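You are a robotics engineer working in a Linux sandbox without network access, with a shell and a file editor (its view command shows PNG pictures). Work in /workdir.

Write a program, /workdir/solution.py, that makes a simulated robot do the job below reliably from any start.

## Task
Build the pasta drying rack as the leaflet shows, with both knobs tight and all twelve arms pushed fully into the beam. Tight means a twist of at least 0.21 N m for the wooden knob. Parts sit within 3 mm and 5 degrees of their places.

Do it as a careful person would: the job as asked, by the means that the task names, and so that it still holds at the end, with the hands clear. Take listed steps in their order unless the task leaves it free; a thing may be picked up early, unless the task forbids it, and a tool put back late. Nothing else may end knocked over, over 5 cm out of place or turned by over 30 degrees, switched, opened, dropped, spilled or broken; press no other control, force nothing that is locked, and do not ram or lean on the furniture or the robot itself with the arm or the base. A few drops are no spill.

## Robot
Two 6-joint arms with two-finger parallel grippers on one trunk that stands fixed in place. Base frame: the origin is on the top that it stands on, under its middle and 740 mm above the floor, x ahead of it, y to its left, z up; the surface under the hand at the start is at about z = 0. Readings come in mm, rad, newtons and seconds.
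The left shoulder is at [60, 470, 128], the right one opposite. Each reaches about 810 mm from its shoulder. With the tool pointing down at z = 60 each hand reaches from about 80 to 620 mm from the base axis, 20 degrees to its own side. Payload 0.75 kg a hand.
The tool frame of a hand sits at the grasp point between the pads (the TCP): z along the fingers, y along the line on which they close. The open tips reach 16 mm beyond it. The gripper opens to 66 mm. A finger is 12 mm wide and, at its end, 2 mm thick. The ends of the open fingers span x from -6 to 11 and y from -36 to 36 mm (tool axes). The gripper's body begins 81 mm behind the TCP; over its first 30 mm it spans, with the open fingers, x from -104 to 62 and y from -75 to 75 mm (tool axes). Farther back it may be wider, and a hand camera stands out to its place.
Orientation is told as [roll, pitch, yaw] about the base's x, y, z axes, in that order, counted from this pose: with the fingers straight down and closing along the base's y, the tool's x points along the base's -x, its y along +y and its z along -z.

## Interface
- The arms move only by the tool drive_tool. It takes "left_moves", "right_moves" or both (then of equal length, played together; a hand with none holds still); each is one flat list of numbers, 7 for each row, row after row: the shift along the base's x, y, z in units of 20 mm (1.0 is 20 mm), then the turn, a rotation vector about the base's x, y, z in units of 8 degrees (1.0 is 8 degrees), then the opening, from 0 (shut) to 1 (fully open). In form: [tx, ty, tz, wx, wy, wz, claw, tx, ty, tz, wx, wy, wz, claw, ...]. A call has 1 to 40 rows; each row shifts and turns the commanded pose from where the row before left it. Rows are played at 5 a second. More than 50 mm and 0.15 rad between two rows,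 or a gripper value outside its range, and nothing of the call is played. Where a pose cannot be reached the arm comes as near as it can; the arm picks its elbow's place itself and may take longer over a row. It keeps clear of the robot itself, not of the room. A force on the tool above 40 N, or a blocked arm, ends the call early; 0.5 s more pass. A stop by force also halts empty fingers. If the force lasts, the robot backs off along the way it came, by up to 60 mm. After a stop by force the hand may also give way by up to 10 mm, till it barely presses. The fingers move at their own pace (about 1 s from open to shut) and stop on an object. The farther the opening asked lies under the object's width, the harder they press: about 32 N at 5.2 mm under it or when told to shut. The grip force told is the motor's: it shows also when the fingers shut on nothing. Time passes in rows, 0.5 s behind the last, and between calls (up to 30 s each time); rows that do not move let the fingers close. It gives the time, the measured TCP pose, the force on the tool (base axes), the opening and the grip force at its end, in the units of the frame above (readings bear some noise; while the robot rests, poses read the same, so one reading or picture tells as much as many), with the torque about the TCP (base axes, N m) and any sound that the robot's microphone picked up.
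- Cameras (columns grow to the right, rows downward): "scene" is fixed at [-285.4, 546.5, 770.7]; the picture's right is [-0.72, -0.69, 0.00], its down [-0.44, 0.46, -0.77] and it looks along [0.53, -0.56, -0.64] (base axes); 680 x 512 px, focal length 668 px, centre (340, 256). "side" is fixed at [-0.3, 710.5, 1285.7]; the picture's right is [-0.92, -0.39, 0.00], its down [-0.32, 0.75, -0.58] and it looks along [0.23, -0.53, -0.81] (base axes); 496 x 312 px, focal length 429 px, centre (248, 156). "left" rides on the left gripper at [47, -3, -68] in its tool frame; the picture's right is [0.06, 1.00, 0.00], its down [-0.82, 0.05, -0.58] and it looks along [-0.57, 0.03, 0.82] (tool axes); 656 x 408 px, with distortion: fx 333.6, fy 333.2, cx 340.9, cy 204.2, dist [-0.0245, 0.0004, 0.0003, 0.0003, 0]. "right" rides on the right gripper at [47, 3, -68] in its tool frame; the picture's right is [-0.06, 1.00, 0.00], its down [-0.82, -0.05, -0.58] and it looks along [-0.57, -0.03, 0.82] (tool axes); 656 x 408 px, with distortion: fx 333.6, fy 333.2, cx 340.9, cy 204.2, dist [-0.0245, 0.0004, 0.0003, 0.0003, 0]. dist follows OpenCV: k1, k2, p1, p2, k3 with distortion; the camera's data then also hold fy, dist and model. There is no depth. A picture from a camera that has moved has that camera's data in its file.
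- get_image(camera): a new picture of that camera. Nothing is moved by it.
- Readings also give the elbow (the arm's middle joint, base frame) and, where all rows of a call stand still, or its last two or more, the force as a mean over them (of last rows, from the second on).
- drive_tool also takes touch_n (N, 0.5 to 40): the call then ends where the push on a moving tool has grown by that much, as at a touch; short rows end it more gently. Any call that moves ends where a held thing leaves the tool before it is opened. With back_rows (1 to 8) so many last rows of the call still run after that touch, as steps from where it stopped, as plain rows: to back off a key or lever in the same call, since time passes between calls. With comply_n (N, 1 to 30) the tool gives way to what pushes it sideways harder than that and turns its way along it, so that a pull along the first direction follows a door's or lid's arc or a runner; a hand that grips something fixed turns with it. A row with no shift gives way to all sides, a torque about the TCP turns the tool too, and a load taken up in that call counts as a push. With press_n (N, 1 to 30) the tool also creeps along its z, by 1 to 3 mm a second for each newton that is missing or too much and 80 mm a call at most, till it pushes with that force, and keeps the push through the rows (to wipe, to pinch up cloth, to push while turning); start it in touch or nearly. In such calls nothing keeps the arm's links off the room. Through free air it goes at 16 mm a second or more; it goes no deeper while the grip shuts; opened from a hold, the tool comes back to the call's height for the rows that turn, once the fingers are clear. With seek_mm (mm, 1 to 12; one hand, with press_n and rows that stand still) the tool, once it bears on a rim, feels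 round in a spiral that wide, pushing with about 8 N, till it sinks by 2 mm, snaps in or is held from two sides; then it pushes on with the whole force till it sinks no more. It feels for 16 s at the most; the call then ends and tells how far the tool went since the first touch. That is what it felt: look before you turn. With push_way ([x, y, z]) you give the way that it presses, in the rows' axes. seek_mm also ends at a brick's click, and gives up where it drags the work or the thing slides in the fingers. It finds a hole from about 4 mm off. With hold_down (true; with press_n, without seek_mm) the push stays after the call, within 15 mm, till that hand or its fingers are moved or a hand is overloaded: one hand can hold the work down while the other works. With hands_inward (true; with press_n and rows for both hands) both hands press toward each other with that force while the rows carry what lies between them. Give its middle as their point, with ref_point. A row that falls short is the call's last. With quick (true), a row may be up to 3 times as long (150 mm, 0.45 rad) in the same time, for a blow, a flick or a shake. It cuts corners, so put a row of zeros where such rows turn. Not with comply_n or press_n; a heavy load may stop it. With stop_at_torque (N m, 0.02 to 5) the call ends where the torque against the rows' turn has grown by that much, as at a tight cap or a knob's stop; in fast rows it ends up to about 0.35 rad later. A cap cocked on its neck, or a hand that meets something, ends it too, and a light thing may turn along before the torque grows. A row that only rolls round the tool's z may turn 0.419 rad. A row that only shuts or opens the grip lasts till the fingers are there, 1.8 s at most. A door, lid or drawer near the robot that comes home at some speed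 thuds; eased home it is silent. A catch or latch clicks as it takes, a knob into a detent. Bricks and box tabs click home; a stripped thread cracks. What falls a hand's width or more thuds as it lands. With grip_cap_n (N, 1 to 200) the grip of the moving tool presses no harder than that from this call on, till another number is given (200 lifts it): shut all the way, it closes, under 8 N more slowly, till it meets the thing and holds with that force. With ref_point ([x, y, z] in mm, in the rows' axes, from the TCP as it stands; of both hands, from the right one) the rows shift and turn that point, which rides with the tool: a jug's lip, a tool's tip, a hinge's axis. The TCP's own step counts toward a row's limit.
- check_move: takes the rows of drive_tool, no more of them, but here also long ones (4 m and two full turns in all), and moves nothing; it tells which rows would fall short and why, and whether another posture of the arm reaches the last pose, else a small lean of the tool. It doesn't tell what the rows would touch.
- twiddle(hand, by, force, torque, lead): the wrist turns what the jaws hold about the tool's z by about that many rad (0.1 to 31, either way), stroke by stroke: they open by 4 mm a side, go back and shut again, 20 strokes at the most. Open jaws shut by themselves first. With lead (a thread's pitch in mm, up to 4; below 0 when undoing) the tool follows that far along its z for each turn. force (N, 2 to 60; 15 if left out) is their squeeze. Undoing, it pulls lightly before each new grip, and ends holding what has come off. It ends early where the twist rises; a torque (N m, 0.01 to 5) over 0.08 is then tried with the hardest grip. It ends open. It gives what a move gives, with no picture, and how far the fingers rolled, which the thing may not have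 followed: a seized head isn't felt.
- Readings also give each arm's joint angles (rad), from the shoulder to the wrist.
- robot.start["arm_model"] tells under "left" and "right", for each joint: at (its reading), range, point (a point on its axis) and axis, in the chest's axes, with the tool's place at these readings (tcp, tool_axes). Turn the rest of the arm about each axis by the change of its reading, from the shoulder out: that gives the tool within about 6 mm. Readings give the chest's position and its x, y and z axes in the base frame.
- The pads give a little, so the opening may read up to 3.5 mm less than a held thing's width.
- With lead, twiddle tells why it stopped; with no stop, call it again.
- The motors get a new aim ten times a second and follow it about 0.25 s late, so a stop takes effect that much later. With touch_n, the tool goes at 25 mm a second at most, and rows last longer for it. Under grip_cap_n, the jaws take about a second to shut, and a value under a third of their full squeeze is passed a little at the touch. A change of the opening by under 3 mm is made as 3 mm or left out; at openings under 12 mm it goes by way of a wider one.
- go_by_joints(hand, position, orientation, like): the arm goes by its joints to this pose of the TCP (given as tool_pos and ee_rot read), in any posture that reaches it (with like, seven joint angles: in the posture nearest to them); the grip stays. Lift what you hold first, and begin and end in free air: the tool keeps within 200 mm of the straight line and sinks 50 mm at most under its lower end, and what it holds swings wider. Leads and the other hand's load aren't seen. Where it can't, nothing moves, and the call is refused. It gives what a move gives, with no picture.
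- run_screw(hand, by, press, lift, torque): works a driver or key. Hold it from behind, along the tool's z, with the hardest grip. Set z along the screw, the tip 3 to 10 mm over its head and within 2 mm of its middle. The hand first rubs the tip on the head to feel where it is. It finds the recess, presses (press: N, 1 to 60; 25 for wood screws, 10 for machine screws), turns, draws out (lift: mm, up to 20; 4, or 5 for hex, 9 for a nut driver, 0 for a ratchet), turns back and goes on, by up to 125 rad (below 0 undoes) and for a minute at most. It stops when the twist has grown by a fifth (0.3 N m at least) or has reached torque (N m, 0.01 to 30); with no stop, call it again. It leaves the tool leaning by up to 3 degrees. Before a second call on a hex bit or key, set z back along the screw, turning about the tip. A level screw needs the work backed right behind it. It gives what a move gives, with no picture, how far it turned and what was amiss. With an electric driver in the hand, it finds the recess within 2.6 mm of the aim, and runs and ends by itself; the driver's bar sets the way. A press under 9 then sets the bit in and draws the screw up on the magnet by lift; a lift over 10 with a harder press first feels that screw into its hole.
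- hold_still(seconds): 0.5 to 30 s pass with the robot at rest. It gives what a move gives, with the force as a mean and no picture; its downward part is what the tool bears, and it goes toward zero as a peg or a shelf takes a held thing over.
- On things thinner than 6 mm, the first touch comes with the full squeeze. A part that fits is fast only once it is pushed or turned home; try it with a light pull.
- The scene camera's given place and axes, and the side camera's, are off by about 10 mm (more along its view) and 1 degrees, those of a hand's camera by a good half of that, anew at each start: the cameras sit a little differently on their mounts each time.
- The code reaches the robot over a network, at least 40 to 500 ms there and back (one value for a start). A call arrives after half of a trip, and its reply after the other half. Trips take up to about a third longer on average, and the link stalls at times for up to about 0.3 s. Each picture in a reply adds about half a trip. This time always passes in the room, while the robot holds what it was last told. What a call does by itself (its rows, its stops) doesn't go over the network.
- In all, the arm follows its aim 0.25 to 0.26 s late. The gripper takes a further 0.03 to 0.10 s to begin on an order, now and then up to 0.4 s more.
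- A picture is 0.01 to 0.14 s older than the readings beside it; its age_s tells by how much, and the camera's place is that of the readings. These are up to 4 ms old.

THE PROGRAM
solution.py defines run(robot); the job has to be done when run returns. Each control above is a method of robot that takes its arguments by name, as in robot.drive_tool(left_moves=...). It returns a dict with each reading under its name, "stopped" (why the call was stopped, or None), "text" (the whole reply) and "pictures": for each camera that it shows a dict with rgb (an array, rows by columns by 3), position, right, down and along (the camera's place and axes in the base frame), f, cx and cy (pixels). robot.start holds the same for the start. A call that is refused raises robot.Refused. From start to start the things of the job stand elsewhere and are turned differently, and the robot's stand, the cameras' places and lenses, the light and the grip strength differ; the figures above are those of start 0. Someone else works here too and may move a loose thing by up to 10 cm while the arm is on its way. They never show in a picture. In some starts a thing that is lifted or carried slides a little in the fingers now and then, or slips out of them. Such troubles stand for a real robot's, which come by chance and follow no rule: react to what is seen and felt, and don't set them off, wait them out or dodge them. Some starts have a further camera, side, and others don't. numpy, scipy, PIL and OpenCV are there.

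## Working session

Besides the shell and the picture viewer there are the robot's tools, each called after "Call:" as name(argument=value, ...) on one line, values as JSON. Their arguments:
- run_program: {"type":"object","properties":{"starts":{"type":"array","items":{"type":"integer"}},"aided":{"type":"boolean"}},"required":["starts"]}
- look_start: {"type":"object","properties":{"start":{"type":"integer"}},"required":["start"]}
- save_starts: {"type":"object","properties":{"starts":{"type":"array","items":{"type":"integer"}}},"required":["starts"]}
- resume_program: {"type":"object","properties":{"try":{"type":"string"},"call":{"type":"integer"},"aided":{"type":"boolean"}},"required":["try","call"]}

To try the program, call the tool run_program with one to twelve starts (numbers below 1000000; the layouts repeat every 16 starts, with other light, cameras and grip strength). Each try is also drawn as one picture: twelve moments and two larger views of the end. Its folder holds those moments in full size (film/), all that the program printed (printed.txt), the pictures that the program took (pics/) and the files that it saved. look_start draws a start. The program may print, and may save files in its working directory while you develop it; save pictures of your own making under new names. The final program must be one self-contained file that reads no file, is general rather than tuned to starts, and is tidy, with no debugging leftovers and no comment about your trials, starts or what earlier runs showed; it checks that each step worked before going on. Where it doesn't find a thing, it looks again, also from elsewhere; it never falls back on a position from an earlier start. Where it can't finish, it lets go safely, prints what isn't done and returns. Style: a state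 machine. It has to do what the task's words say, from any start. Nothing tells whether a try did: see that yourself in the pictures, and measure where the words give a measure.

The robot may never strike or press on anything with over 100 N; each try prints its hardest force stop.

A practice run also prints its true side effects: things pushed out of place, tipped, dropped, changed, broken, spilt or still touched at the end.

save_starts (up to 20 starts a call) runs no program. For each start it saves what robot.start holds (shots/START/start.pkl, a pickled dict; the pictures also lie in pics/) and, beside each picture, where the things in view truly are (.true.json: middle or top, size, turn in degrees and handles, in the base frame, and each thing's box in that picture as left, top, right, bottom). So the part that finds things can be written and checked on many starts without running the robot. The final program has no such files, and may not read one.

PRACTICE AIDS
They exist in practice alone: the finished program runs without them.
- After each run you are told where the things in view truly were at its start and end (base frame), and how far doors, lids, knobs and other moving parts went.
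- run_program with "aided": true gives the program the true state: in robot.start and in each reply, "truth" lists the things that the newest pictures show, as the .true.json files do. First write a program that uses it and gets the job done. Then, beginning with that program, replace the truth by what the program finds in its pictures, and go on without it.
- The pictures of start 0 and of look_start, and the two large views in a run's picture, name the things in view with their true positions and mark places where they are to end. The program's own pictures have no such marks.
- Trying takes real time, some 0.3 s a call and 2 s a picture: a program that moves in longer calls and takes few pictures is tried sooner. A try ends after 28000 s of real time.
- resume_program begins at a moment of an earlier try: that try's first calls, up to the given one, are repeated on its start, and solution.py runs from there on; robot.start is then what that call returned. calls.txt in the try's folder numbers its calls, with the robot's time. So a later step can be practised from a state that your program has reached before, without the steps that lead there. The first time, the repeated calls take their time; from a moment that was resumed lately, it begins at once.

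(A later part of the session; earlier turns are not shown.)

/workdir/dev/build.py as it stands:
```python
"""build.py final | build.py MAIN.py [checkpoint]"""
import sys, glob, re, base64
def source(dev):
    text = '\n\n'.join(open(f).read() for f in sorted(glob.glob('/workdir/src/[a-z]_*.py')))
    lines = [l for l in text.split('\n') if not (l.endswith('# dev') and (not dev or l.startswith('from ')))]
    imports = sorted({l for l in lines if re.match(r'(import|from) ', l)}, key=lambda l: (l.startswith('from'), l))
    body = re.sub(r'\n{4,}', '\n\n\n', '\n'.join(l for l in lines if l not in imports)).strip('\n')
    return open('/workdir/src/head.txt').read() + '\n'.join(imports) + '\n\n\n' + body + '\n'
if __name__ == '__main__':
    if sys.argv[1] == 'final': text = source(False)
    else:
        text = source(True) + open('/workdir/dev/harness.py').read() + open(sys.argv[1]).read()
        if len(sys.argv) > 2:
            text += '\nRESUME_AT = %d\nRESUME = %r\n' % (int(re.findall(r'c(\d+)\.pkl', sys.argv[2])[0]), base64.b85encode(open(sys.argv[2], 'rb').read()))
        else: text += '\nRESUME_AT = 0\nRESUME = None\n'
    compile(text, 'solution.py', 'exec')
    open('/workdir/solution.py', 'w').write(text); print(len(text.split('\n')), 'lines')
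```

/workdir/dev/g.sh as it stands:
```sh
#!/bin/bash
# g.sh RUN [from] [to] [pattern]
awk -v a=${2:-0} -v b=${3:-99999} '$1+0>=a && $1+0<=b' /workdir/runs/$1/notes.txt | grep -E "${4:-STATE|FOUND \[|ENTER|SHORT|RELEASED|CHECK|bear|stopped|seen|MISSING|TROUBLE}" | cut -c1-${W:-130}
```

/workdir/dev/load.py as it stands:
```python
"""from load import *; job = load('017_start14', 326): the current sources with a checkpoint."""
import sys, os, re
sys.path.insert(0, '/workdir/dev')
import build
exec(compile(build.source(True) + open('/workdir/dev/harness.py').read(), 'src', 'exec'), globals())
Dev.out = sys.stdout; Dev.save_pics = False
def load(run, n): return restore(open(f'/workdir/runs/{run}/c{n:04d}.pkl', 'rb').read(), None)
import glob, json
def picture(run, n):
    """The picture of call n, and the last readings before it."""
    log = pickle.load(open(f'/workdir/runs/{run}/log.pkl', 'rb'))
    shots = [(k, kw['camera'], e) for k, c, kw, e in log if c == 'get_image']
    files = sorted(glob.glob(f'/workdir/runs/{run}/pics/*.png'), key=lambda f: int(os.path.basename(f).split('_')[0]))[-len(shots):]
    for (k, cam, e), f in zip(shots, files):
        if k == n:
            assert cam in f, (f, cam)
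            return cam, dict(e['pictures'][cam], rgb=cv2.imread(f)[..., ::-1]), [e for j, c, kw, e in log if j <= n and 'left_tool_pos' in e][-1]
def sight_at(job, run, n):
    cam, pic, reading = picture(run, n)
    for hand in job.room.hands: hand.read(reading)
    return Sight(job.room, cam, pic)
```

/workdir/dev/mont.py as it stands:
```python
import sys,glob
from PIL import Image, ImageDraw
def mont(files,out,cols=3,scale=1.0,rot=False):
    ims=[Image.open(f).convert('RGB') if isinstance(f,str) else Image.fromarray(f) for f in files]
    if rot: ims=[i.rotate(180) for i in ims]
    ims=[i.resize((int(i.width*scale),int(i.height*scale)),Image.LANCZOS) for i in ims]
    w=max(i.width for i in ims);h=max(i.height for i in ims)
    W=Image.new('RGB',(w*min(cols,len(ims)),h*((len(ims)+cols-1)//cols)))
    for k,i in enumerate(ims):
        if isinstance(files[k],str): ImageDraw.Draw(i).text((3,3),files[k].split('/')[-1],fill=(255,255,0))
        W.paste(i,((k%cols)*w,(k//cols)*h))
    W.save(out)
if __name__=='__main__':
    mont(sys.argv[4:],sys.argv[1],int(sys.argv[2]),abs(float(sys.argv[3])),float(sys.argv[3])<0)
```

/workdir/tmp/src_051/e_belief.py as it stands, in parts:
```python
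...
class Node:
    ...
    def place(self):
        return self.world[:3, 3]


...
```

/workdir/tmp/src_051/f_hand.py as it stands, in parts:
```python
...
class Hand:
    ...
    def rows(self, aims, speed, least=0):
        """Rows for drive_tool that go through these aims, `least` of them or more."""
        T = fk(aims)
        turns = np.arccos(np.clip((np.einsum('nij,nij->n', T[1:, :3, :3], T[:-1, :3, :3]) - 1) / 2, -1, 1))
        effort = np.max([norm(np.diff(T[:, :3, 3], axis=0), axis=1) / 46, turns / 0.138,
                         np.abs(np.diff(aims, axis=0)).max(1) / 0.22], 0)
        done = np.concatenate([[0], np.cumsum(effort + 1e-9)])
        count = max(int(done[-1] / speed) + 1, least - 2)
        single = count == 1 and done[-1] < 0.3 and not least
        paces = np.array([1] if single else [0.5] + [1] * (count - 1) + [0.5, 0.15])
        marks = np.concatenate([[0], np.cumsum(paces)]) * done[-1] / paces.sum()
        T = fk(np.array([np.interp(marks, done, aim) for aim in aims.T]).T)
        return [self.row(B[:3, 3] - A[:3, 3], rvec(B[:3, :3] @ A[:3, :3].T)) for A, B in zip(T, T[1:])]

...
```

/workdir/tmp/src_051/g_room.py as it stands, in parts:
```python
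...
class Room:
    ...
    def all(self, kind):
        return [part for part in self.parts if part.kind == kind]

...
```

```bash
cd /workdir; W=125 dev/g.sh 051_start70 1033 1060 'follow'; cd runs/051_start70; python3 ../../dev/mont.py ../../tmp/m.png 3 0.62 v1037_right.jpg v1040_right.jpg v1043_right.jpg v1049_right.jpg v1053_right.jpg v1058_right.jpg
```

```text
1033   follow left beam 11 n146 s0.85 p0.78 e0.53 ok  [2.0 0.3 -0.5 | -0.3 0.4 -0.6] chi 10
1033   follow left post 12 n70 s0.92 p0.83 e9.00 ok  [0.1 0.0 2.0 | -0.1 -0.1 0.0] chi 27
1033   follow left arm 19 n85 s0.96 p0.99 e9.00 ok  [0.0 1.7 0.2 | -0.1 0.0 0.3] chi 15
1033   follow left post 14 n72 s0.81 p0.75 e0.91 ok  [-0.2 0.8 0.2 | 0.2 -0.3 -0.2] chi 18
1033   follow left arm 20 n64 s0.96 p1.00 e9.00 ok  [0.1 0.3 0.2 | 0.0 0.0 0.5] chi 3
1033   follow left arm 17 n25 s0.94 p1.00 e1.00 ok  [0.1 -0.0 -0.4 | 0.0 0.2 0.4] chi 4
1033   follow left arm 21 n27 s1.00 p1.00 e9.00 ok  [-0.0 0.1 -0.0 | -0.0 -0.0 -0.2] chi 2
1033   follow left knob 18 n47 s0.87 p0.66 e9.00 ok  [-1.2 -0.3 0.5 | 0.0 0.0 0.0] chi 22
1034   follow right beam 11 n30 s0.82 p0.76 e9.00 ok  [-0.4 -0.3 0.4 | -0.0 -0.4 0.2] chi 5
1034   follow right post 12 n31 s1.00 p1.00 e9.00 ok  [0.0 -0.3 0.3 | 0.0 0.0 0.0] chi 1
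1034   follow right post 14 n77 s0.68 p0.69 e9.00 ok  [0.0 0.5 0.1 | 0.4 0.4 0.3] chi 22
1034   follow right arm 17 n37 s0.96 p1.00 e9.00 ok  [0.0 -0.2 0.0 | 0.0 -0.1 -0.2] chi 1
1034   follow right knob 18 n17 s1.00 p1.00 e9.00 ok  [-1.3 0.8 -0.8 | -0.1 -0.1 0.1] chi 16
1034   follow right arm 27 n51 s0.86 p0.71 e9.00 ok  [0.2 -0.0 0.1 | 0.0 0.2 0.1] chi 4
1036   follow left beam 11 n146 s0.84 p0.76 e0.47 ok  [2.2 0.3 -0.8 | -0.5 0.4 -0.7] chi 16
1036   follow left post 12 n69 s0.89 p0.84 e9.00 NO  [0.1 -0.0 2.3 | -0.1 -0.1 -0.0] chi 33
1036   follow left arm 19 n84 s0.89 p0.94 e9.00 NO  [-0.1 3.1 0.2 | -0.1 0.0 0.8] chi 33
1036   follow left post 14 n72 s0.71 p0.54 e0.82 ok  [0.5 0.8 1.1 | -0.3 -0.1 0.2] chi 17
1036   follow left arm 20 n63 s1.00 p1.00 e9.00 ok  [-0.0 1.1 -0.5 | -0.0 0.1 0.6] chi 8
1036   follow left arm 17 n27 s0.89 p0.96 e1.00 ok  [0.0 -0.4 -0.0 | 0.0 0.1 0.2] chi 5
1036   follow left knob 18 n45 s0.81 p0.76 e9.00 NO  [-2.1 -0.5 0.7 | 0.2 -0.1 0.2] chi 43
1036   follow left arm 21 n27 s1.00 p1.00 e9.00 ok  [-0.1 2.1 -0.1 | -0.1 -0.1 0.9] chi 11
1037   follow right beam 11 n28 s0.86 p0.93 e9.00 ok  [-1.2 -0.5 0.6 | 0.2 -0.4 0.2] chi 14
1037   follow right post 14 n69 s0.70 p0.62 e9.00 ok  [0.1 0.2 0.7 | -0.1 0.1 0.2] chi 12
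1037   follow right post 12 n32 s1.00 p1.00 e9.00 ok  [0.0 0.0 -0.1 | 0.0 -0.0 -0.0] chi 0
1037   follow right arm 17 n34 s0.97 p1.00 e9.00 ok  [-0.0 0.2 -0.2 | -0.0 0.0 0.0] chi 1
1037   follow right knob 18 n18 s1.00 p1.00 e9.00 ok  [-1.0 0.4 -0.5 | -0.0 -0.1 0.1] chi 10
1037   follow right arm 29 n24 s0.96 p1.00 e9.00 ok  [0.0 0.7 -0.0 | -0.0 0.0 0.5] chi 2
1037   follow right arm 27 n49 s0.91 p0.86 e9.00 ok  [0.2 0.0 0.0 | 0.0 0.1 0.0] chi 4
1039   follow left beam 11 n150 s0.82 p0.85 e0.94 ok  [1.1 5.8 0.5 | -1.7 0.2 0.1] chi 11
1039   follow left post 12 n39 s0.91 p0.79 e9.00 ok  [0.2 0.1 1.8 | 0.1 -0.2 -0.0] chi 24
1039   follow left arm 19 n82 s0.98 p1.00 e9.00 ok  [0.1 1.0 0.1 | -0.1 0.0 -0.0] chi 10
1039   follow left post 14 n68 s0.80 p0.81 e1.00 ok  [-0.0 1.0 0.3 | 0.2 -0.2 -0.2] chi 14
1039   follow left arm 20 n58 s0.96 p1.00 e9.00 ok  [0.0 -0.3 0.2 | 0.0 -0.0 -0.1] chi 2
1039   follow left arm 17 n28 s0.95 p0.89 e1.00 ok  [-0.0 -0.6 0.1 | 0.0 -0.1 -0.3] chi 2
1039   follow left knob 18 n49 s0.81 p0.71 e9.00 ok  [-1.0 -0.2 0.5 | 0.0 -0.0 0.0] chi 14
1039   follow left arm 21 n25 s1.00 p1.00 e9.00 ok  [-0.0 -1.0 0.0 | 0.0 0.0 -0.7] chi 1
1040   follow right beam 11 n32 s0.84 p0.82 e9.00 ok  [1.3 -0.4 0.2 | 0.0 -0.2 0.1] chi 8
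1040   follow right post 14 n66 s0.72 p0.71 e9.00 ok  [0.2 -0.3 0.3 | 0.4 0.4 0.4] chi 22
1040   follow right post 12 n33 s1.00 p1.00 e9.00 ok  [0.0 -0.1 0.4 | -0.1 -0.1 -0.0] chi 3
1040   follow right arm 17 n36 s0.96 p0.86 e9.00 ok  [0.0 -0.1 0.1 | 0.0 -0.0 -0.1] chi 0
1040   follow right knob 18 n17 s0.98 p0.94 e9.00 ok  [-0.9 0.4 -0.6 | -0.1 -0.0 0.1] chi 13
1040   follow right arm 27 n48 s0.91 p0.79 e9.00 ok  [0.1 0.0 0.1 | 0.0 0.1 0.0] chi 4
1042   follow left beam 11 n142 s0.86 p0.82 e0.69 ok  [1.3 1.4 -0.3 | -0.6 0.3 -0.4] chi 8
1042   follow left post 12 n45 s0.92 p0.80 e0.83 ok  [0.0 -0.3 1.4 | 0.1 -0.2 0.1] chi 21
1042   follow left arm 19 n81 s0.92 p1.00 e9.00 ok  [0.0 1.1 0.0 | -0.0 0.1 0.2] chi 8
1042   follow left post 14 n68 s0.76 p0.71 e0.91 ok  [-0.3 1.0 0.1 | 0.1 -0.3 -0.2] chi 19
1042   follow left arm 20 n58 s0.96 p1.00 e9.00 ok  [0.0 -0.3 -0.0 | 0.0 0.1 -0.0] chi 3
1042   follow left arm 17 n28 s0.94 p0.86 e1.00 ok  [-0.0 -0.1 0.1 | 0.0 -0.0 0.2] chi 1
1042   follow left knob 18 n51 s0.77 p0.75 e9.00 ok  [-1.1 -0.5 0.4 | 0.1 -0.0 0.0] chi 18
1042   follow left arm 21 n24 s1.00 p1.00 e9.00 ok  [-0.0 -0.1 0.0 | 0.0 0.0 -0.1] chi 0
1043   follow right beam 11 n31 s0.82 p0.71 e9.00 ok  [-1.5 -0.2 0.3 | 0.1 -0.2 0.0] chi 10
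1043   follow right post 14 n74 s0.72 p0.68 e9.00 ok  [-0.3 1.7 -0.2 | -0.4 -0.1 0.0] chi 16
1043   follow right post 12 n34 s1.00 p1.00 e9.00 ok  [-0.0 0.7 -0.4 | 0.3 -0.1 0.0] chi 9
1043   follow right arm 17 n34 s0.97 p1.00 e9.00 ok  [0.0 0.5 -0.4 | -0.0 -0.0 0.1] chi 6
1043   follow right arm 27 n48 s0.90 p0.81 e9.00 ok  [0.1 -0.0 0.1 | 0.0 0.1 0.0] chi 3
1049   follow right beam 11 n98 s1.00 p1.00 e1.00 ok  [-1.4 -6.8 -0.8 | 1.5 0.0 0.5] chi 5
1049   follow right arm 27 n110 s0.60 p0.43 e0.00 NO  [-6.9 4.2 0.0 | -0.0 -0.0 3.3] chi 6
1049   follow right arm 17 n98 s0.94 p0.99 e1.00 ok  [-0.7 -1.1 -0.6 | 0.1 0.0 -1.2] chi 5
1049   follow right post 12 n40 s1.00 p1.00 e1.00 ok  [0.3 0.8 0.7 | 0.0 0.1 -0.4] chi 3
1049   follow right arm 20 n29 s0.99 p0.97 e9.00 ok  [-0.0 -0.4 -0.1 | -0.0 -0.0 -0.6] chi 3
1049   follow right arm 29 n43 s1.00 p1.00 e1.00 ok  [0.1 -1.0 0.2 | -0.0 -0.0 -0.9] chi 2
1051   follow right beam 11 n94 s0.94 p1.00 e9.00 ok  [-0.7 -0.2 0.7 | -0.1 0.1 0.2] chi 3
1051   follow right arm 27 n98 s0.54 p0.27 e0.00 NO  [-1.8 4.1 -0.0 | -0.0 0.0 2.8] chi 3
1051   follow right arm 17 n92 s0.98 p1.00 e1.00 ok  [-0.7 0.3 -0.6 | 0.0 -0.1 0.0] chi 4
1051   follow right arm 29 n57 s0.98 p0.96 e1.00 ok  [-0.3 0.1 -0.1 | 0.0 -0.0 0.1] chi 1
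1051   follow right knob 18 n29 s0.93 p1.00 e9.00 ok  [-0.1 -0.0 -0.5 | 0.0 -0.0 -0.0] chi 1
1051   follow right arm 16 n37 s1.00 p1.00 e1.00 ok  [-0.4 -0.8 0.1 | 0.0 -0.1 -0.7] chi 2
1053   follow right beam 11 n86 s0.98 p0.97 e1.00 ok  [0.2 -0.3 -0.4 | 0.2 0.1 0.1] chi 1
1053   follow right arm 27 n117 s0.27 p0.05 e0.00 NO  [-2.5 0.2 -0.1 | 0.0 0.0 0.2] chi 0
1053   follow right arm 17 n91 s0.98 p0.96 e1.00 ok  [-0.4 -0.2 -0.4 | 0.0 0.1 -0.4] chi 3
1053   follow right arm 29 n34 s1.00 p1.00 e1.00 ok  [-0.1 -0.5 0.3 | -0.0 -0.1 -0.4] chi 2
1055   follow right beam 11 n102 s1.00 p1.00 e1.00 ok  [-0.1 -0.2 -0.5 | -0.1 0.0 -0.0] chi 0
1055   follow right arm 27 n120 s0.51 p0.37 e0.00 NO  [-1.2 0.4 0.0 | -0.0 -0.0 0.4] chi 0
1055   follow right post 12 n43 s1.00 p1.00 e1.00 ok  [0.1 0.5 0.3 | -0.0 0.1 -0.2] chi 1
1055   follow right arm 17 n86 s0.98 p1.00 e1.00 ok  [-0.1 -0.2 -0.2 | 0.0 0.0 -0.2] chi 5
1055   follow right arm 29 n38 s0.98 p0.95 e1.00 ok  [0.0 0.0 0.2 | -0.0 -0.0 0.1] chi 1
1058   follow right base 10 n212 s0.96 p0.96 e0.82 ok  [-1.1 0.9 -0.1 | -0.1 0.0 -1.7] chi 6
1058   follow right foot 13 n94 s0.87 p0.82 e0.86 ok  [0.6 -0.8 -0.3 | 0.0 0.0 0.1] chi 2
1058   follow right foot 23 n71 s1.00 p0.97 e1.00 ok  [0.6 0.3 0.3 | 0.0 0.1 -0.2] chi 3
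1058   follow right post 14 n74 s0.98 p1.00 e1.00 ok  [0.0 0.2 -0.0 | 1.0 -0.2 0.0] chi 7
1058   follow right post 12 n73 s1.00 p1.00 e1.00 ok  [-0.1 -0.5 0.4 | -0.2 0.0 -0.1] chi 3
1060   follow right base 10 n174 s0.95 p0.98 e0.94 ok  [-0.7 -0.2 0.2 | -0.1 0.2 0.1] chi 2
1060   follow right foot 13 n79 s1.00 p0.98 e1.00 ok  [0.2 1.1 -0.2 | 0.0 0.1 -0.1] chi 7
1060   follow right foot 23 n44 s0.99 p1.00 e1.00 ok  [0.3 -0.2 -0.3 | -0.0 -0.0 -0.0] chi 2
1060   follow right post 14 n64 s0.81 p0.65 e9.00 ok  [-0.5 -0.1 0.1 | -0.1 -0.1 -0.1] chi 4
1060   follow right post 12 n53 s0.96 p0.92 e9.00 ok  [-0.2 0.2 0.2 | 0.0 0.1 0.1] chi 2
```

View /workdir/tmp/m.png

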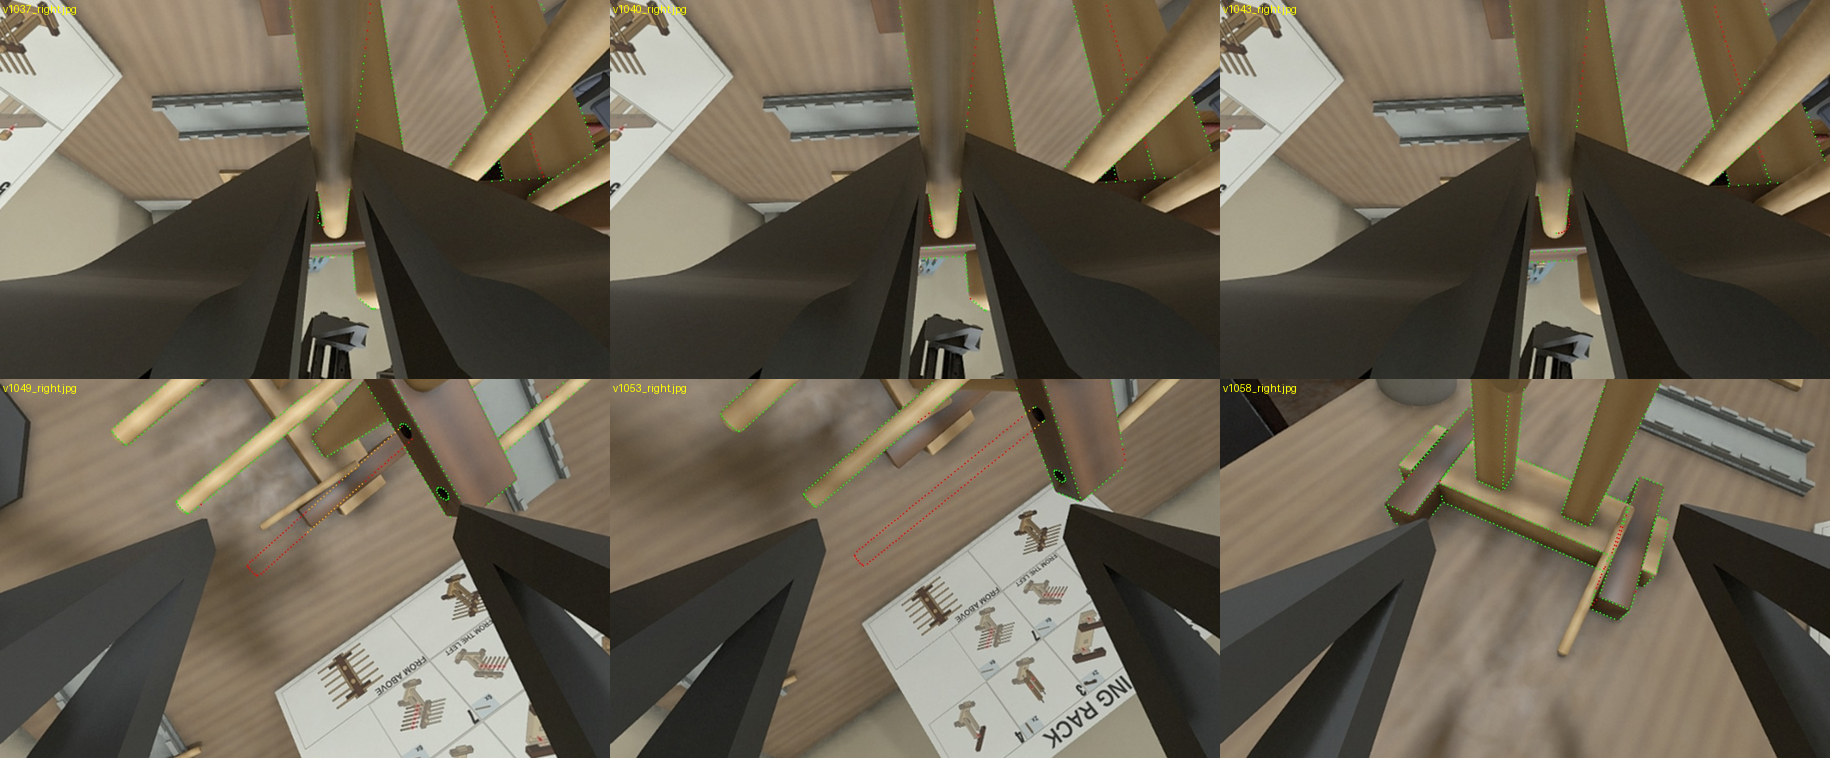

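```bash
cd /workdir && W=150 dev/g.sh 051_start70 1010 1048 'STATE|drive|bear|arm 27|beam' | sed 's/drive_tool//; s/follow//' | cut -c1-135; cd runs/051_start70; ls v102* v103*; python3 ../../dev/mont.py ../../tmp/m.png 2 0.9 v1024_left.jpg v1036_left.jpg v1042_left.jpg v1025_right.jpg
```

```text
1010    right arm 27 n70 s0.99 p1.00 e1.00 ok WIDER [6.1 -0.1 -2.7 | -0.0 -7.4 -0.0] chi 7
1011  {'right_moves': 5} t1513.3 p[508.2, -528.3, 58.4] F[14.2, 1.9, -2.5] M[-0.22, 0.26, -0.07] gap22.1 stops so far: 1, the hardest a
1012    right arm 27 n86 s0.97 p0.97 e1.00 ok  [3.8 0.0 1.7 | -0.0 0.9 -0.1] chi 7
1013  {'right_moves': 6} t1515.4 p[505.5, -538.6, 31.9] F[-2.9, 0.2, 3.2] M[0.07, 0.08, -0.1] gap22.1 stops so far: 1, the hardest at 4
1014    right arm 27 n76 s0.97 p0.99 e1.00 ok WIDER [3.8 -0.1 0.9 | -0.0 3.1 -0.0] chi 1
1015  {'right_moves': 4} t1517.3 p[508.0, -532.6, 35.8] F[-11.5, -1.6, 1.7] M[0.26, -0.21, 0.13] gap22.1 stops so far: 1, the hardest a
1016  {'right_moves': 1} t1518.1 p[507.7, -532.7, 34.9] F[-6.1, -0.8, 2.1] M[0.02, 0.06, -0.1] gap22.1 stops so far: 1, the hardest at 
1017  {'right_moves': 1} t1519.2 p[507.7, -532.8, 34.8] F[-8.2, -0.8, 1.7] M[0.13, -0.09, 0.04] gap8.5 stops so far: 1, the hardest at 
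1018  {'right_moves': 6} t1521.0 p[507.4, -532.8, 94.9] F[1.9, 0.0, -6.5] M[-0.01, -0.33, 0.2] gap8.5 stops so far: 1, the hardest at 4
1018 STATE insert arm 17
1019  {'right_moves': 29} t1527.5 p[315.9, -206.9, 249.1] F[9.8, 2.7, 2.3] M[-0.19, 0.1, 0.16] gap8.5 stops so far: 1, the hardest at 4
1020  {'left_moves': 14} t1531.4 p[281.6, 34.7, 335.0] F[-4.8, 6.0, -1.7] M[0.12, -0.04, -0.2] gap66.1 stops so far: 1, the hardest at 
1021    left beam 11 n148 s0.84 p0.76 e0.53 ok WIDER [2.2 -1.0 -0.5 | -0.1 0.6 -1.3] chi 12
1022    right beam 11 n55 s0.89 p0.84 e0.80 ok  [0.5 -1.1 0.8 | 0.2 -0.3 0.4] chi 5
1022    right arm 27 n51 s0.85 p0.76 e9.00 ok  [-0.0 -0.1 -0.4 | 0.0 0.7 0.3] chi 2
1023  {'right_moves': 5} t1533.9 p[314.7, -200.5, 224.8] F[1.3, -1.4, 4.9] M[-0.16, 0.2, 0.27] gap8.5 stops so far: 1, the hardest at 4
1024    left beam 11 n150 s0.80 p0.87 e0.53 ok  [0.1 0.2 0.2 | -0.1 0.2 0.1] chi 5
1025    right arm 27 n60 s0.87 p0.78 e1.00 ok  [0.4 -0.1 -0.2 | 0.0 -0.1 0.1] chi 7
1026  {'right_moves': 1} t1535.5 p[314.2, -197.7, 225.8] F[-0.3, -1.2, -4.4] M[0.1, 0.12, 0.05] gap8.5 stops so far: 1, the hardest at 
1027  {'right_moves': 1} t1536.4 p[314.4, -199.3, 230.2] F[9.5, 4.4, 1.4] M[-0.1, -0.04, 0.0] gap8.5 stops so far: 1, the hardest at 44
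1028  {'right_moves': 6} t1538.2 p[310.8, -183.5, 227.9] F[-7.3, -4.3, -2.7] M[-0.16, 0.16, 0.28] gap8.5 stops so far: 1, the hardest a
1028   bear [-3  0 -3] (0, 15, 0) [ 0.  0. -1.] [-5.6 -1.3 -6.0 | -0.0 15.5 -0.1]
1029  {'right_moves': 1} t1539.0 p[312.1, -181.9, 225.6] F[-6.5, -5.3, -3.0] M[-0.2, 0.13, 0.26] gap8.5 stops so far: 1, the hardest at
1029   bear [-1.   1.5 -4. ] (0, 15, 0) [ 0.  0. -1.] [-3.3 0.7 -7.3 | 0.2 15.5 -0.3]
1030  {'right_moves': 4} t1540.4 p[308.9, -181.9, 224.4] F[9.9, 4.7, 1.1] M[-0.21, 0.16, 0.26] gap8.5 stops so far: 1, the hardest at 4
1030   bear [ 1.  -1.5 -4. ] (0, 15, 0) [ 0.2  0.  -1. ] [-1.9 -2.8 -7.9 | -0.2 15.4 0.4]
1031  {'right_moves': 4} t1541.8 p[310.4, -182.4, 220.7] F[-6.4, -3.1, -3.4] M[-0.04, -0.29, -0.21] gap8.5 stops so far: 1, the hardest
1031   bear [ 2  0 -4] (0, 15, 0) [ 0.2  0.  -1. ] [1.8 -1.2 -7.1 | -0.1 15.4 -0.1]
1032  {'right_moves': 18} t1545.9 p[312.5, -179.9, 246.0] F[-6.7, -5.0, -5.3] M[0.27, -0.2, -0.15] gap8.5 stops so far: 1, the hardest 
1032   bear [ 2  0 -5] (0, 0, 0) [ 0.2  0.  -1. ] [-0.5 -2.5 -9.4 | -0.2 0.8 -0.4]
1033    left beam 11 n146 s0.85 p0.78 e0.53 ok  [2.0 0.3 -0.5 | -0.3 0.4 -0.6] chi 10
1034    right beam 11 n30 s0.82 p0.76 e9.00 ok  [-0.4 -0.3 0.4 | -0.0 -0.4 0.2] chi 5
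1034    right arm 27 n51 s0.86 p0.71 e9.00 ok  [0.2 -0.0 0.1 | 0.0 0.2 0.1] chi 4
1035  {'right_moves': 4} t1548.2 p[311.1, -170.7, 248.5] F[-5.5, -5.9, -5.0] M[-0.06, 0.24, 0.17] gap8.5 stops so far: 1, the hardest a
1036    left beam 11 n146 s0.84 p0.76 e0.47 ok  [2.2 0.3 -0.8 | -0.5 0.4 -0.7] chi 16
1037    right beam 11 n28 s0.86 p0.93 e9.00 ok  [-1.2 -0.5 0.6 | 0.2 -0.4 0.2] chi 14
1037    right arm 27 n49 s0.91 p0.86 e9.00 ok  [0.2 0.0 0.0 | 0.0 0.1 0.0] chi 4
1038  {'right_moves': 4} t1550.5 p[310.8, -164.5, 249.2] F[-6.6, -7.4, -4.0] M[-0.02, 0.24, 0.16] gap8.5 stops so far: 1, the hardest a
1039    left beam 11 n150 s0.82 p0.85 e0.94 ok  [1.1 5.8 0.5 | -1.7 0.2 0.1] chi 11
1040    right beam 11 n32 s0.84 p0.82 e9.00 ok  [1.3 -0.4 0.2 | 0.0 -0.2 0.1] chi 8
1040    right arm 27 n48 s0.91 p0.79 e9.00 ok  [0.1 0.0 0.1 | 0.0 0.1 0.0] chi 4
1041  {'right_moves': 9} t1553.8 p[312.7, -162.6, 249.9] F[-7.2, -7.4, -5.3] M[0.02, -0.13, -0.06] gap8.5 stops so far: 1, the hardest 
1042    left beam 11 n142 s0.86 p0.82 e0.69 ok  [1.3 1.4 -0.3 | -0.6 0.3 -0.4] chi 8
1043    right beam 11 n31 s0.82 p0.71 e9.00 ok  [-1.5 -0.2 0.3 | 0.1 -0.2 0.0] chi 10
1043    right arm 27 n48 s0.90 p0.81 e9.00 ok  [0.1 -0.0 0.1 | 0.0 0.1 0.0] chi 3
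1043 STATE fasten arm 17
1044  {'right_moves': 1} t1555.5 p[313.5, -164.1, 250.2] F[-5.0, -3.8, -3.9] M[0.11, -0.29, -0.1] gap8.5 stops so far: 1, the hardest a
1045  {'right_moves': 1} t1556.7 p[313.5, -164.1, 250.4] F[-0.5, -0.8, -2.2] M[-0.12, -0.08, 0.0] gap24.5 heard: thud / stops so far: 1
1046  {'right_moves': 5} t1558.3 p[317.4, -185.4, 285.0] F[-0.3, 1.3, -5.7] M[0.07, -0.33, -0.13] gap24.5 stops so far: 1, the hardest 
1046 STATE check arm 17
1047  {'left_moves': 14} t1561.8 p[312.6, 535.7, 311.6] F[7.2, 2.0, 5.8] M[-0.03, -0.26, 0.02] gap66.1 stops so far: 1, the hardest at 
1048  {'right_moves': 19} t1566.4 p[318.8, -194.9, 353.5] F[-8.7, -6.3, -10.4] M[0.19, -0.2, -0.12] gap66.1 stops so far: 1, the hardes
v1021_left.jpg
v1022_right.jpg
v1024_left.jpg
v1025_right.jpg
v1033_left.jpg
v1034_right.jpg
v1036_left.jpg
v1037_right.jpg
v1039_left.jpg
```

View /workdir/tmp/m.png

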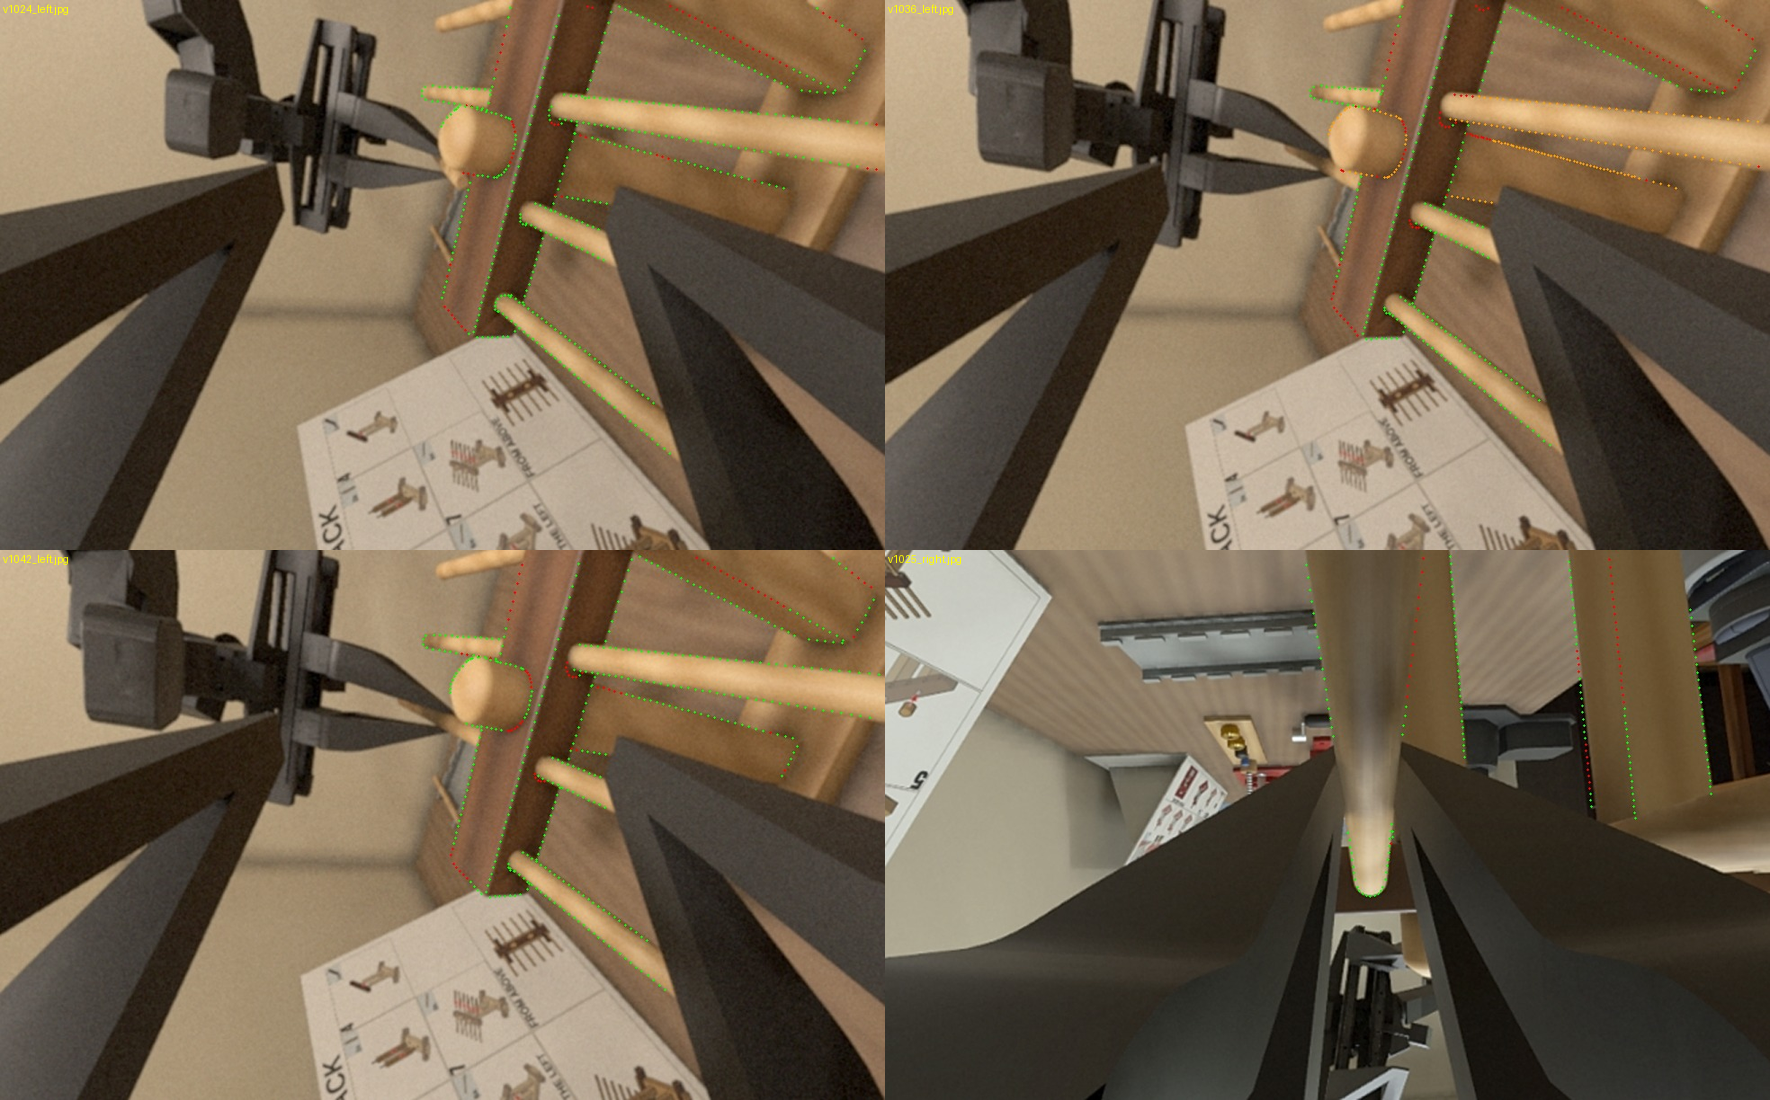

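```bash
cd /workdir && W=150 dev/g.sh 051_start70 0 1018 'arm 27' | sed 's/drive_tool//; s/follow//' | cut -c1-135 | tail -22; W=150 dev/g.sh 051_start70 1008 1018 'follow|settle' | grep -v 'arm 27'; cd runs/051_start70; python3 ../../dev/mont.py ../../tmp/m.png 3 0.65 v1010_right.jpg v1012_right.jpg v1014_right.jpg; cd ..; cat 051*/notes.txt 047*/notes.txt | grep -E "follow (left|right) arm .*WIDER" | cut -c1-110 | head -40
```

```text
289    right arm 27 n69 s0.88 p0.96 e0.86 ok  [0.2 0.5 0.2 | -0.0 -0.0 0.1] chi 4
292    right arm 27 n37 s0.84 p0.78 e0.50 ok  [0.0 0.1 0.1 | -0.0 0.1 -0.1] chi 2
845    right arm 27 n78 s0.82 p0.81 e0.00 ok  [-0.2 1.2 -0.1 | 0.1 0.0 -0.0] chi 3
847    right arm 27 n58 s1.00 p1.00 e9.00 ok  [0.1 -0.2 0.5 | -0.0 -0.0 -0.0] chi 2
849    right arm 27 n39 s1.00 p1.00 e9.00 ok  [0.0 0.3 -0.1 | -0.0 0.0 0.0] chi 1
887    right arm 27 n56 s0.92 p0.91 e0.00 ok  [-0.0 0.1 0.1 | -0.0 0.0 0.0] chi 1
889    right arm 27 n46 s1.00 p1.00 e9.00 ok  [0.0 0.0 0.2 | -0.0 0.0 0.0] chi 1
928    right arm 27 n34 s0.97 p1.00 e9.00 ok  [0.1 -0.0 0.2 | -0.0 0.0 0.0] chi 1
1010    right arm 27 n70 s0.99 p1.00 e1.00 ok WIDER [6.1 -0.1 -2.7 | -0.0 -7.4 -0.0] chi 7
1012    right arm 27 n86 s0.97 p0.97 e1.00 ok  [3.8 0.0 1.7 | -0.0 0.9 -0.1] chi 7
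1014    right arm 27 n76 s0.97 p0.99 e1.00 ok WIDER [3.8 -0.1 0.9 | -0.0 3.1 -0.0] chi 1
1008   follow right beam 11 n88 s0.91 p0.98 e9.00 ok  [-4.7 -7.9 0.2 | 1.8 -0.2 0.5] chi 18
1008   follow right post 12 n32 s0.98 p1.00 e1.00 ok  [0.0 1.1 0.2 | -0.1 -0.1 -0.4] chi 5
1008   follow right arm 17 n113 s1.00 p1.00 e1.00 ok  [0.1 1.3 -0.3 | -0.0 0.1 0.4] chi 4
1008   follow right arm 29 n94 s0.96 p0.95 e1.00 ok  [-0.2 1.2 -0.3 | -0.0 0.0 0.9] chi 2
1008   follow right knob 18 n34 s0.95 p0.91 e9.00 ok  [-0.0 -0.1 -0.8 | 0.0 0.0 0.0] chi 3
1008   follow right arm 20 n33 s1.00 p1.00 e9.00 ok  [-0.3 -1.6 0.3 | -0.0 0.0 -1.3] chi 4
1008   follow right arm 16 n39 s1.00 p1.00 e1.00 ok  [-0.5 -0.3 0.0 | 0.0 -0.1 -0.4] chi 2
1010   follow right arm 28 n78 s0.79 p0.78 e0.00 ok  [-0.2 0.5 0.4 | 0.0 0.0 -0.2] chi 2
1011   settle right [-0.8 0.1 -1.4 | 0.2 0.1 -0.2]
1012   follow right arm 28 n55 s1.00 p1.00 e9.00 ok  [0.1 0.2 0.2 | -0.0 -0.0 -0.0] chi 1
1014   follow right arm 28 n38 s1.00 p1.00 e9.00 ok  [-0.0 0.0 -0.2 | 0.0 0.0 0.0] chi 0
1014   settle right [1.6 4.7 1.5 | -3.1 0.2 0.1]
1015   settle right [-0.6 -0.8 -1.8 | -0.1 0.3 -0.1]
1016   settle right [-0.4 -0.8 -0.7 | -0.1 0.2 -0.1]
720   follow left arm 19 n54 s0.85 p0.83 e1.00 ok WIDER [4.7 -0.0 -0.3 | -0.0 -11.8 0.3] chi 10
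729   follow left arm 19 n61 s0.95 p0.84 e1.00 ok WIDER [2.7 -0.0 -0.8 | -0.1 -9.3 0.2] chi 5
1010   follow right arm 27 n70 s0.99 p1.00 e1.00 ok WIDER [6.1 -0.1 -2.7 | -0.0 -7.4 -0.0] chi 7
1014   follow right arm 27 n76 s0.97 p0.99 e1.00 ok WIDER [3.8 -0.1 0.9 | -0.0 3.1 -0.0] chi 1
1068   follow right arm 28 n67 s0.99 p1.00 e1.00 ok WIDER [6.3 -0.0 -2.3 | -0.0 -8.2 -0.2] chi 8
1106   follow right arm 28 n55 s0.95 p0.87 e1.00 ok WIDER [3.4 0.0 -1.3 | 0.0 -0.3 -0.1] chi 3
685   follow left arm 28 n42 s0.98 p1.00 e1.00 ok WIDER [-2.1 0.0 -4.2 | -0.0 -5.5 0.2] chi 3
942   follow right arm 17 n77 s0.99 p0.96 e1.00 ok WIDER [1.2 0.4 1.5 | -0.0 -0.7 -0.1] chi 0
563   follow left arm 23 n67 s1.00 p0.94 e0.73 ok WIDER [1.4 -0.0 1.1 | 0.0 -1.1 -0.1] chi 1
829   follow left arm 24 n48 s1.00 p0.98 e1.00 ok WIDER [2.6 0.1 -0.4 | 0.0 3.4 0.1] chi 3
745   follow left arm 24 n47 s0.95 p0.96 e1.00 ok WIDER [-0.9 -0.1 -0.8 | -0.0 -2.4 0.2] chi 1
701   follow left arm 27 n71 s0.93 p1.00 e1.00 ok WIDER [-4.4 -0.1 -1.1 | 0.0 2.4 0.4] chi 2
705   follow left arm 27 n70 s0.98 p0.99 e1.00 ok WIDER [-5.8 0.1 0.6 | 0.0 1.1 -0.2] chi 3
715   follow left arm 27 n55 s0.98 p0.89 e1.00 ok WIDER [-4.6 0.1 -2.0 | 0.0 12.5 0.1] chi 11
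724   follow left arm 27 n70 s0.76 p0.80 e1.00 ok WIDER [-9.0 -0.1 4.7 | 0.0 16.1 -0.0] chi 16
757   follow left arm 27 n68 s0.98 p1.00 e1.00 ok WIDER [2.7 0.0 -2.9 | -0.0 -5.8 0.2] chi 4
880   follow left arm 24 n48 s0.97 p0.85 e0.67 ok WIDER [-0.2 0.1 -1.0 | 0.0 2.8 0.1] chi 1
967   follow right arm 18 n33 s1.00 p1.00 e9.00 ok WIDER [2.0 0.1 -7.0 | -0.0 7.9 -0.3] chi 7
875   follow right arm 17 n50 s1.00 p1.00 e1.00 ok WIDER [-0.3 -0.0 -0.8 | -0.0 3.0 0.4] chi 2
577   follow left arm 22 n48 s0.95 p0.98 e1.00 ok WIDER [1.6 0.2 -6.3 | 0.0 9.4 0.1] chi 7
881   follow right arm 17 n46 s1.00 p1.00 e9.00 ok WIDER [-1.1 -0.3 -3.0 | -0.0 -5.7 0.3] chi 4
895   follow right arm 17 n56 s1.00 p1.00 e1.00 ok WIDER [-1.8 -0.1 -1.3 | -0.0 -4.0 0.1] chi 1
912   follow right arm 17 n59 s0.98 p1.00 e1.00 ok WIDER [-0.5 0.0 -1.2 | -0.0 -4.2 -0.0] chi 1
1126   follow right arm 26 n47 s0.96 p1.00 e1.00 ok WIDER [-0.6 -0.2 -1.4 | 0.0 -5.0 0.7] chi 7
590   follow left arm 24 n52 s0.95 p0.88 e1.00 ok WIDER [1.3 -0.0 -1.0 | -0.0 3.6 0.0] chi 1
671   follow left arm 20 n78 s0.99 p1.00 e1.00 ok WIDER [-3.9 0.2 0.3 | 0.0 0.4 -0.0] chi 3
713   follow left arm 22 n71 s1.00 p1.00 e1.00 ok WIDER [-2.1 0.1 0.1 | -0.0 2.5 0.1] chi 1
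727   follow left arm 22 n52 s0.99 p0.94 e1.00 ok WIDER [1.9 0.1 0.9 | 0.0 -2.5 0.2] chi 1
824   follow left arm 22 n53 s0.98 p0.96 e1.00 ok WIDER [-0.1 0.0 -1.1 | -0.0 -3.2 -0.0] chi 1
876   follow left arm 22 n58 s0.99 p1.00 e1.00 ok WIDER [1.8 0.0 -0.9 | -0.0 -4.7 -0.2] chi 2
904   follow left arm 22 n52 s1.00 p1.00 e1.00 ok WIDER [1.6 -0.0 0.7 | -0.0 -2.1 0.0] chi 1
915   follow left arm 22 n54 s0.99 p0.96 e1.00 ok WIDER [2.2 0.0 -0.5 | -0.0 -3.3 0.0] chi 1
1015   follow left arm 22 n57 s0.98 p0.95 e1.00 ok WIDER [0.9 -0.0 0.1 | -0.0 -1.7 0.2] chi 1
1030   follow left arm 22 n74 s0.96 p1.00 e1.00 ok WIDER [3.2 0.1 -0.4 | -0.0 -2.4 0.2] chi 1
1069   follow left arm 21 n76 s0.95 p0.97 e1.00 ok WIDER [3.2 0.3 -0.4 | 0.0 -2.1 0.1] chi 1
705   follow left arm 26 n46 s0.98 p0.98 e1.00 ok WIDER [-1.5 -0.2 -0.6 | -0.0 -3.2 0.2] chi 2
```

View /workdir/tmp/m.png

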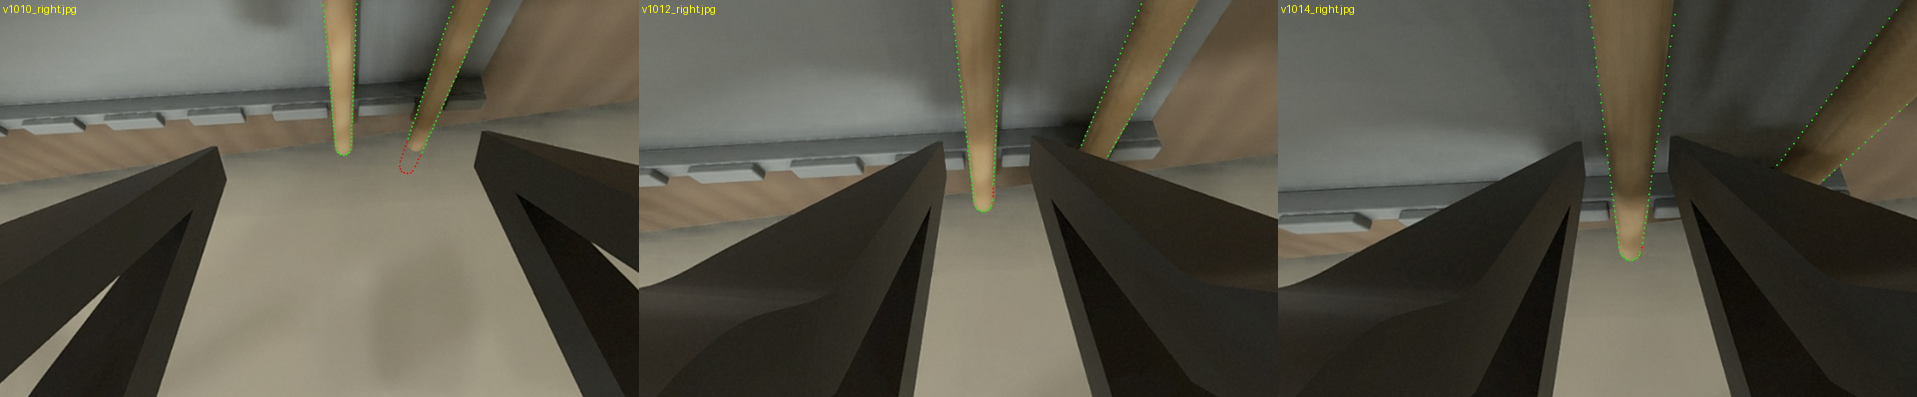

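```bash
cd /workdir; W=150 dev/g.sh 051_start70 0 840 'arm 2[78]|candidate right arm.*FOUND' | sed 's/follow//' | cut -c1-125; cd dev; python3 - <<'EOF'
from load import *
for n in (22, 1008):
    job = load('051_start70', n)
    print(n, [(p.index.start // 6, p.place.round().tolist()) for p in job.room.all('arm') if p.place[1] < -300])
EOF
```

```text
8   candidate right arm [ 427. -508.   19.] s1.00 p1.00 fill 1.00 warm 0.96 spill 0.07 lighter 0.27 share 1.00 FOUND
8   candidate right arm [ 345. -496.   19.] s0.99 p1.00 fill 1.00 warm 0.96 spill 0.05 lighter 0.18 share 1.00 FOUND
10   candidate right arm [ 464. -512.   19.] s1.00 p1.00 fill 1.00 warm 0.98 spill 0.01 lighter 0.16 share 0.83 FOUND
10   candidate right arm [ 383. -500.   19.] s0.90 p0.95 fill 1.00 warm 0.96 spill 0.00 lighter 0.22 share 0.60 FOUND
27   candidate right arm [ 467. -520.   19.] s1.00 p1.00 fill 1.00 warm 0.95 spill 0.00 lighter 0.38 share 1.00 FOUND
27   candidate right arm [ 499. -571.   19.] s0.87 p0.90 fill 0.89 warm 0.87 spill 0.00 lighter 0.21 share 0.86 FOUND
27   candidate right arm [ 542. -571.   19.] s0.88 p0.90 fill 0.90 warm 0.84 spill 0.00 lighter 0.26 share 0.90 FOUND
27   candidate right arm [ 388. -509.   19.] s1.00 p1.00 fill 1.00 warm 0.97 spill 0.01 lighter 0.23 share 1.00 FOUND
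289    right arm 27 n69 s0.88 p0.96 e0.86 ok  [0.2 0.5 0.2 | -0.0 -0.0 0.1] chi 4
289    right arm 28 n30 s0.83 p0.67 e0.33 ok  [-1.5 0.2 0.6 | -0.1 -0.1 0.1] chi 9
292    right arm 27 n37 s0.84 p0.78 e0.50 ok  [0.0 0.1 0.1 | -0.0 0.1 -0.1] chi 2
22 [(16, [426.0, -513.0, 19.0]), (17, [347.0, -501.0, 19.0])]
1008 [(27, [501.0, -555.0, 19.0]), (28, [541.0, -561.0, 19.0])]
```

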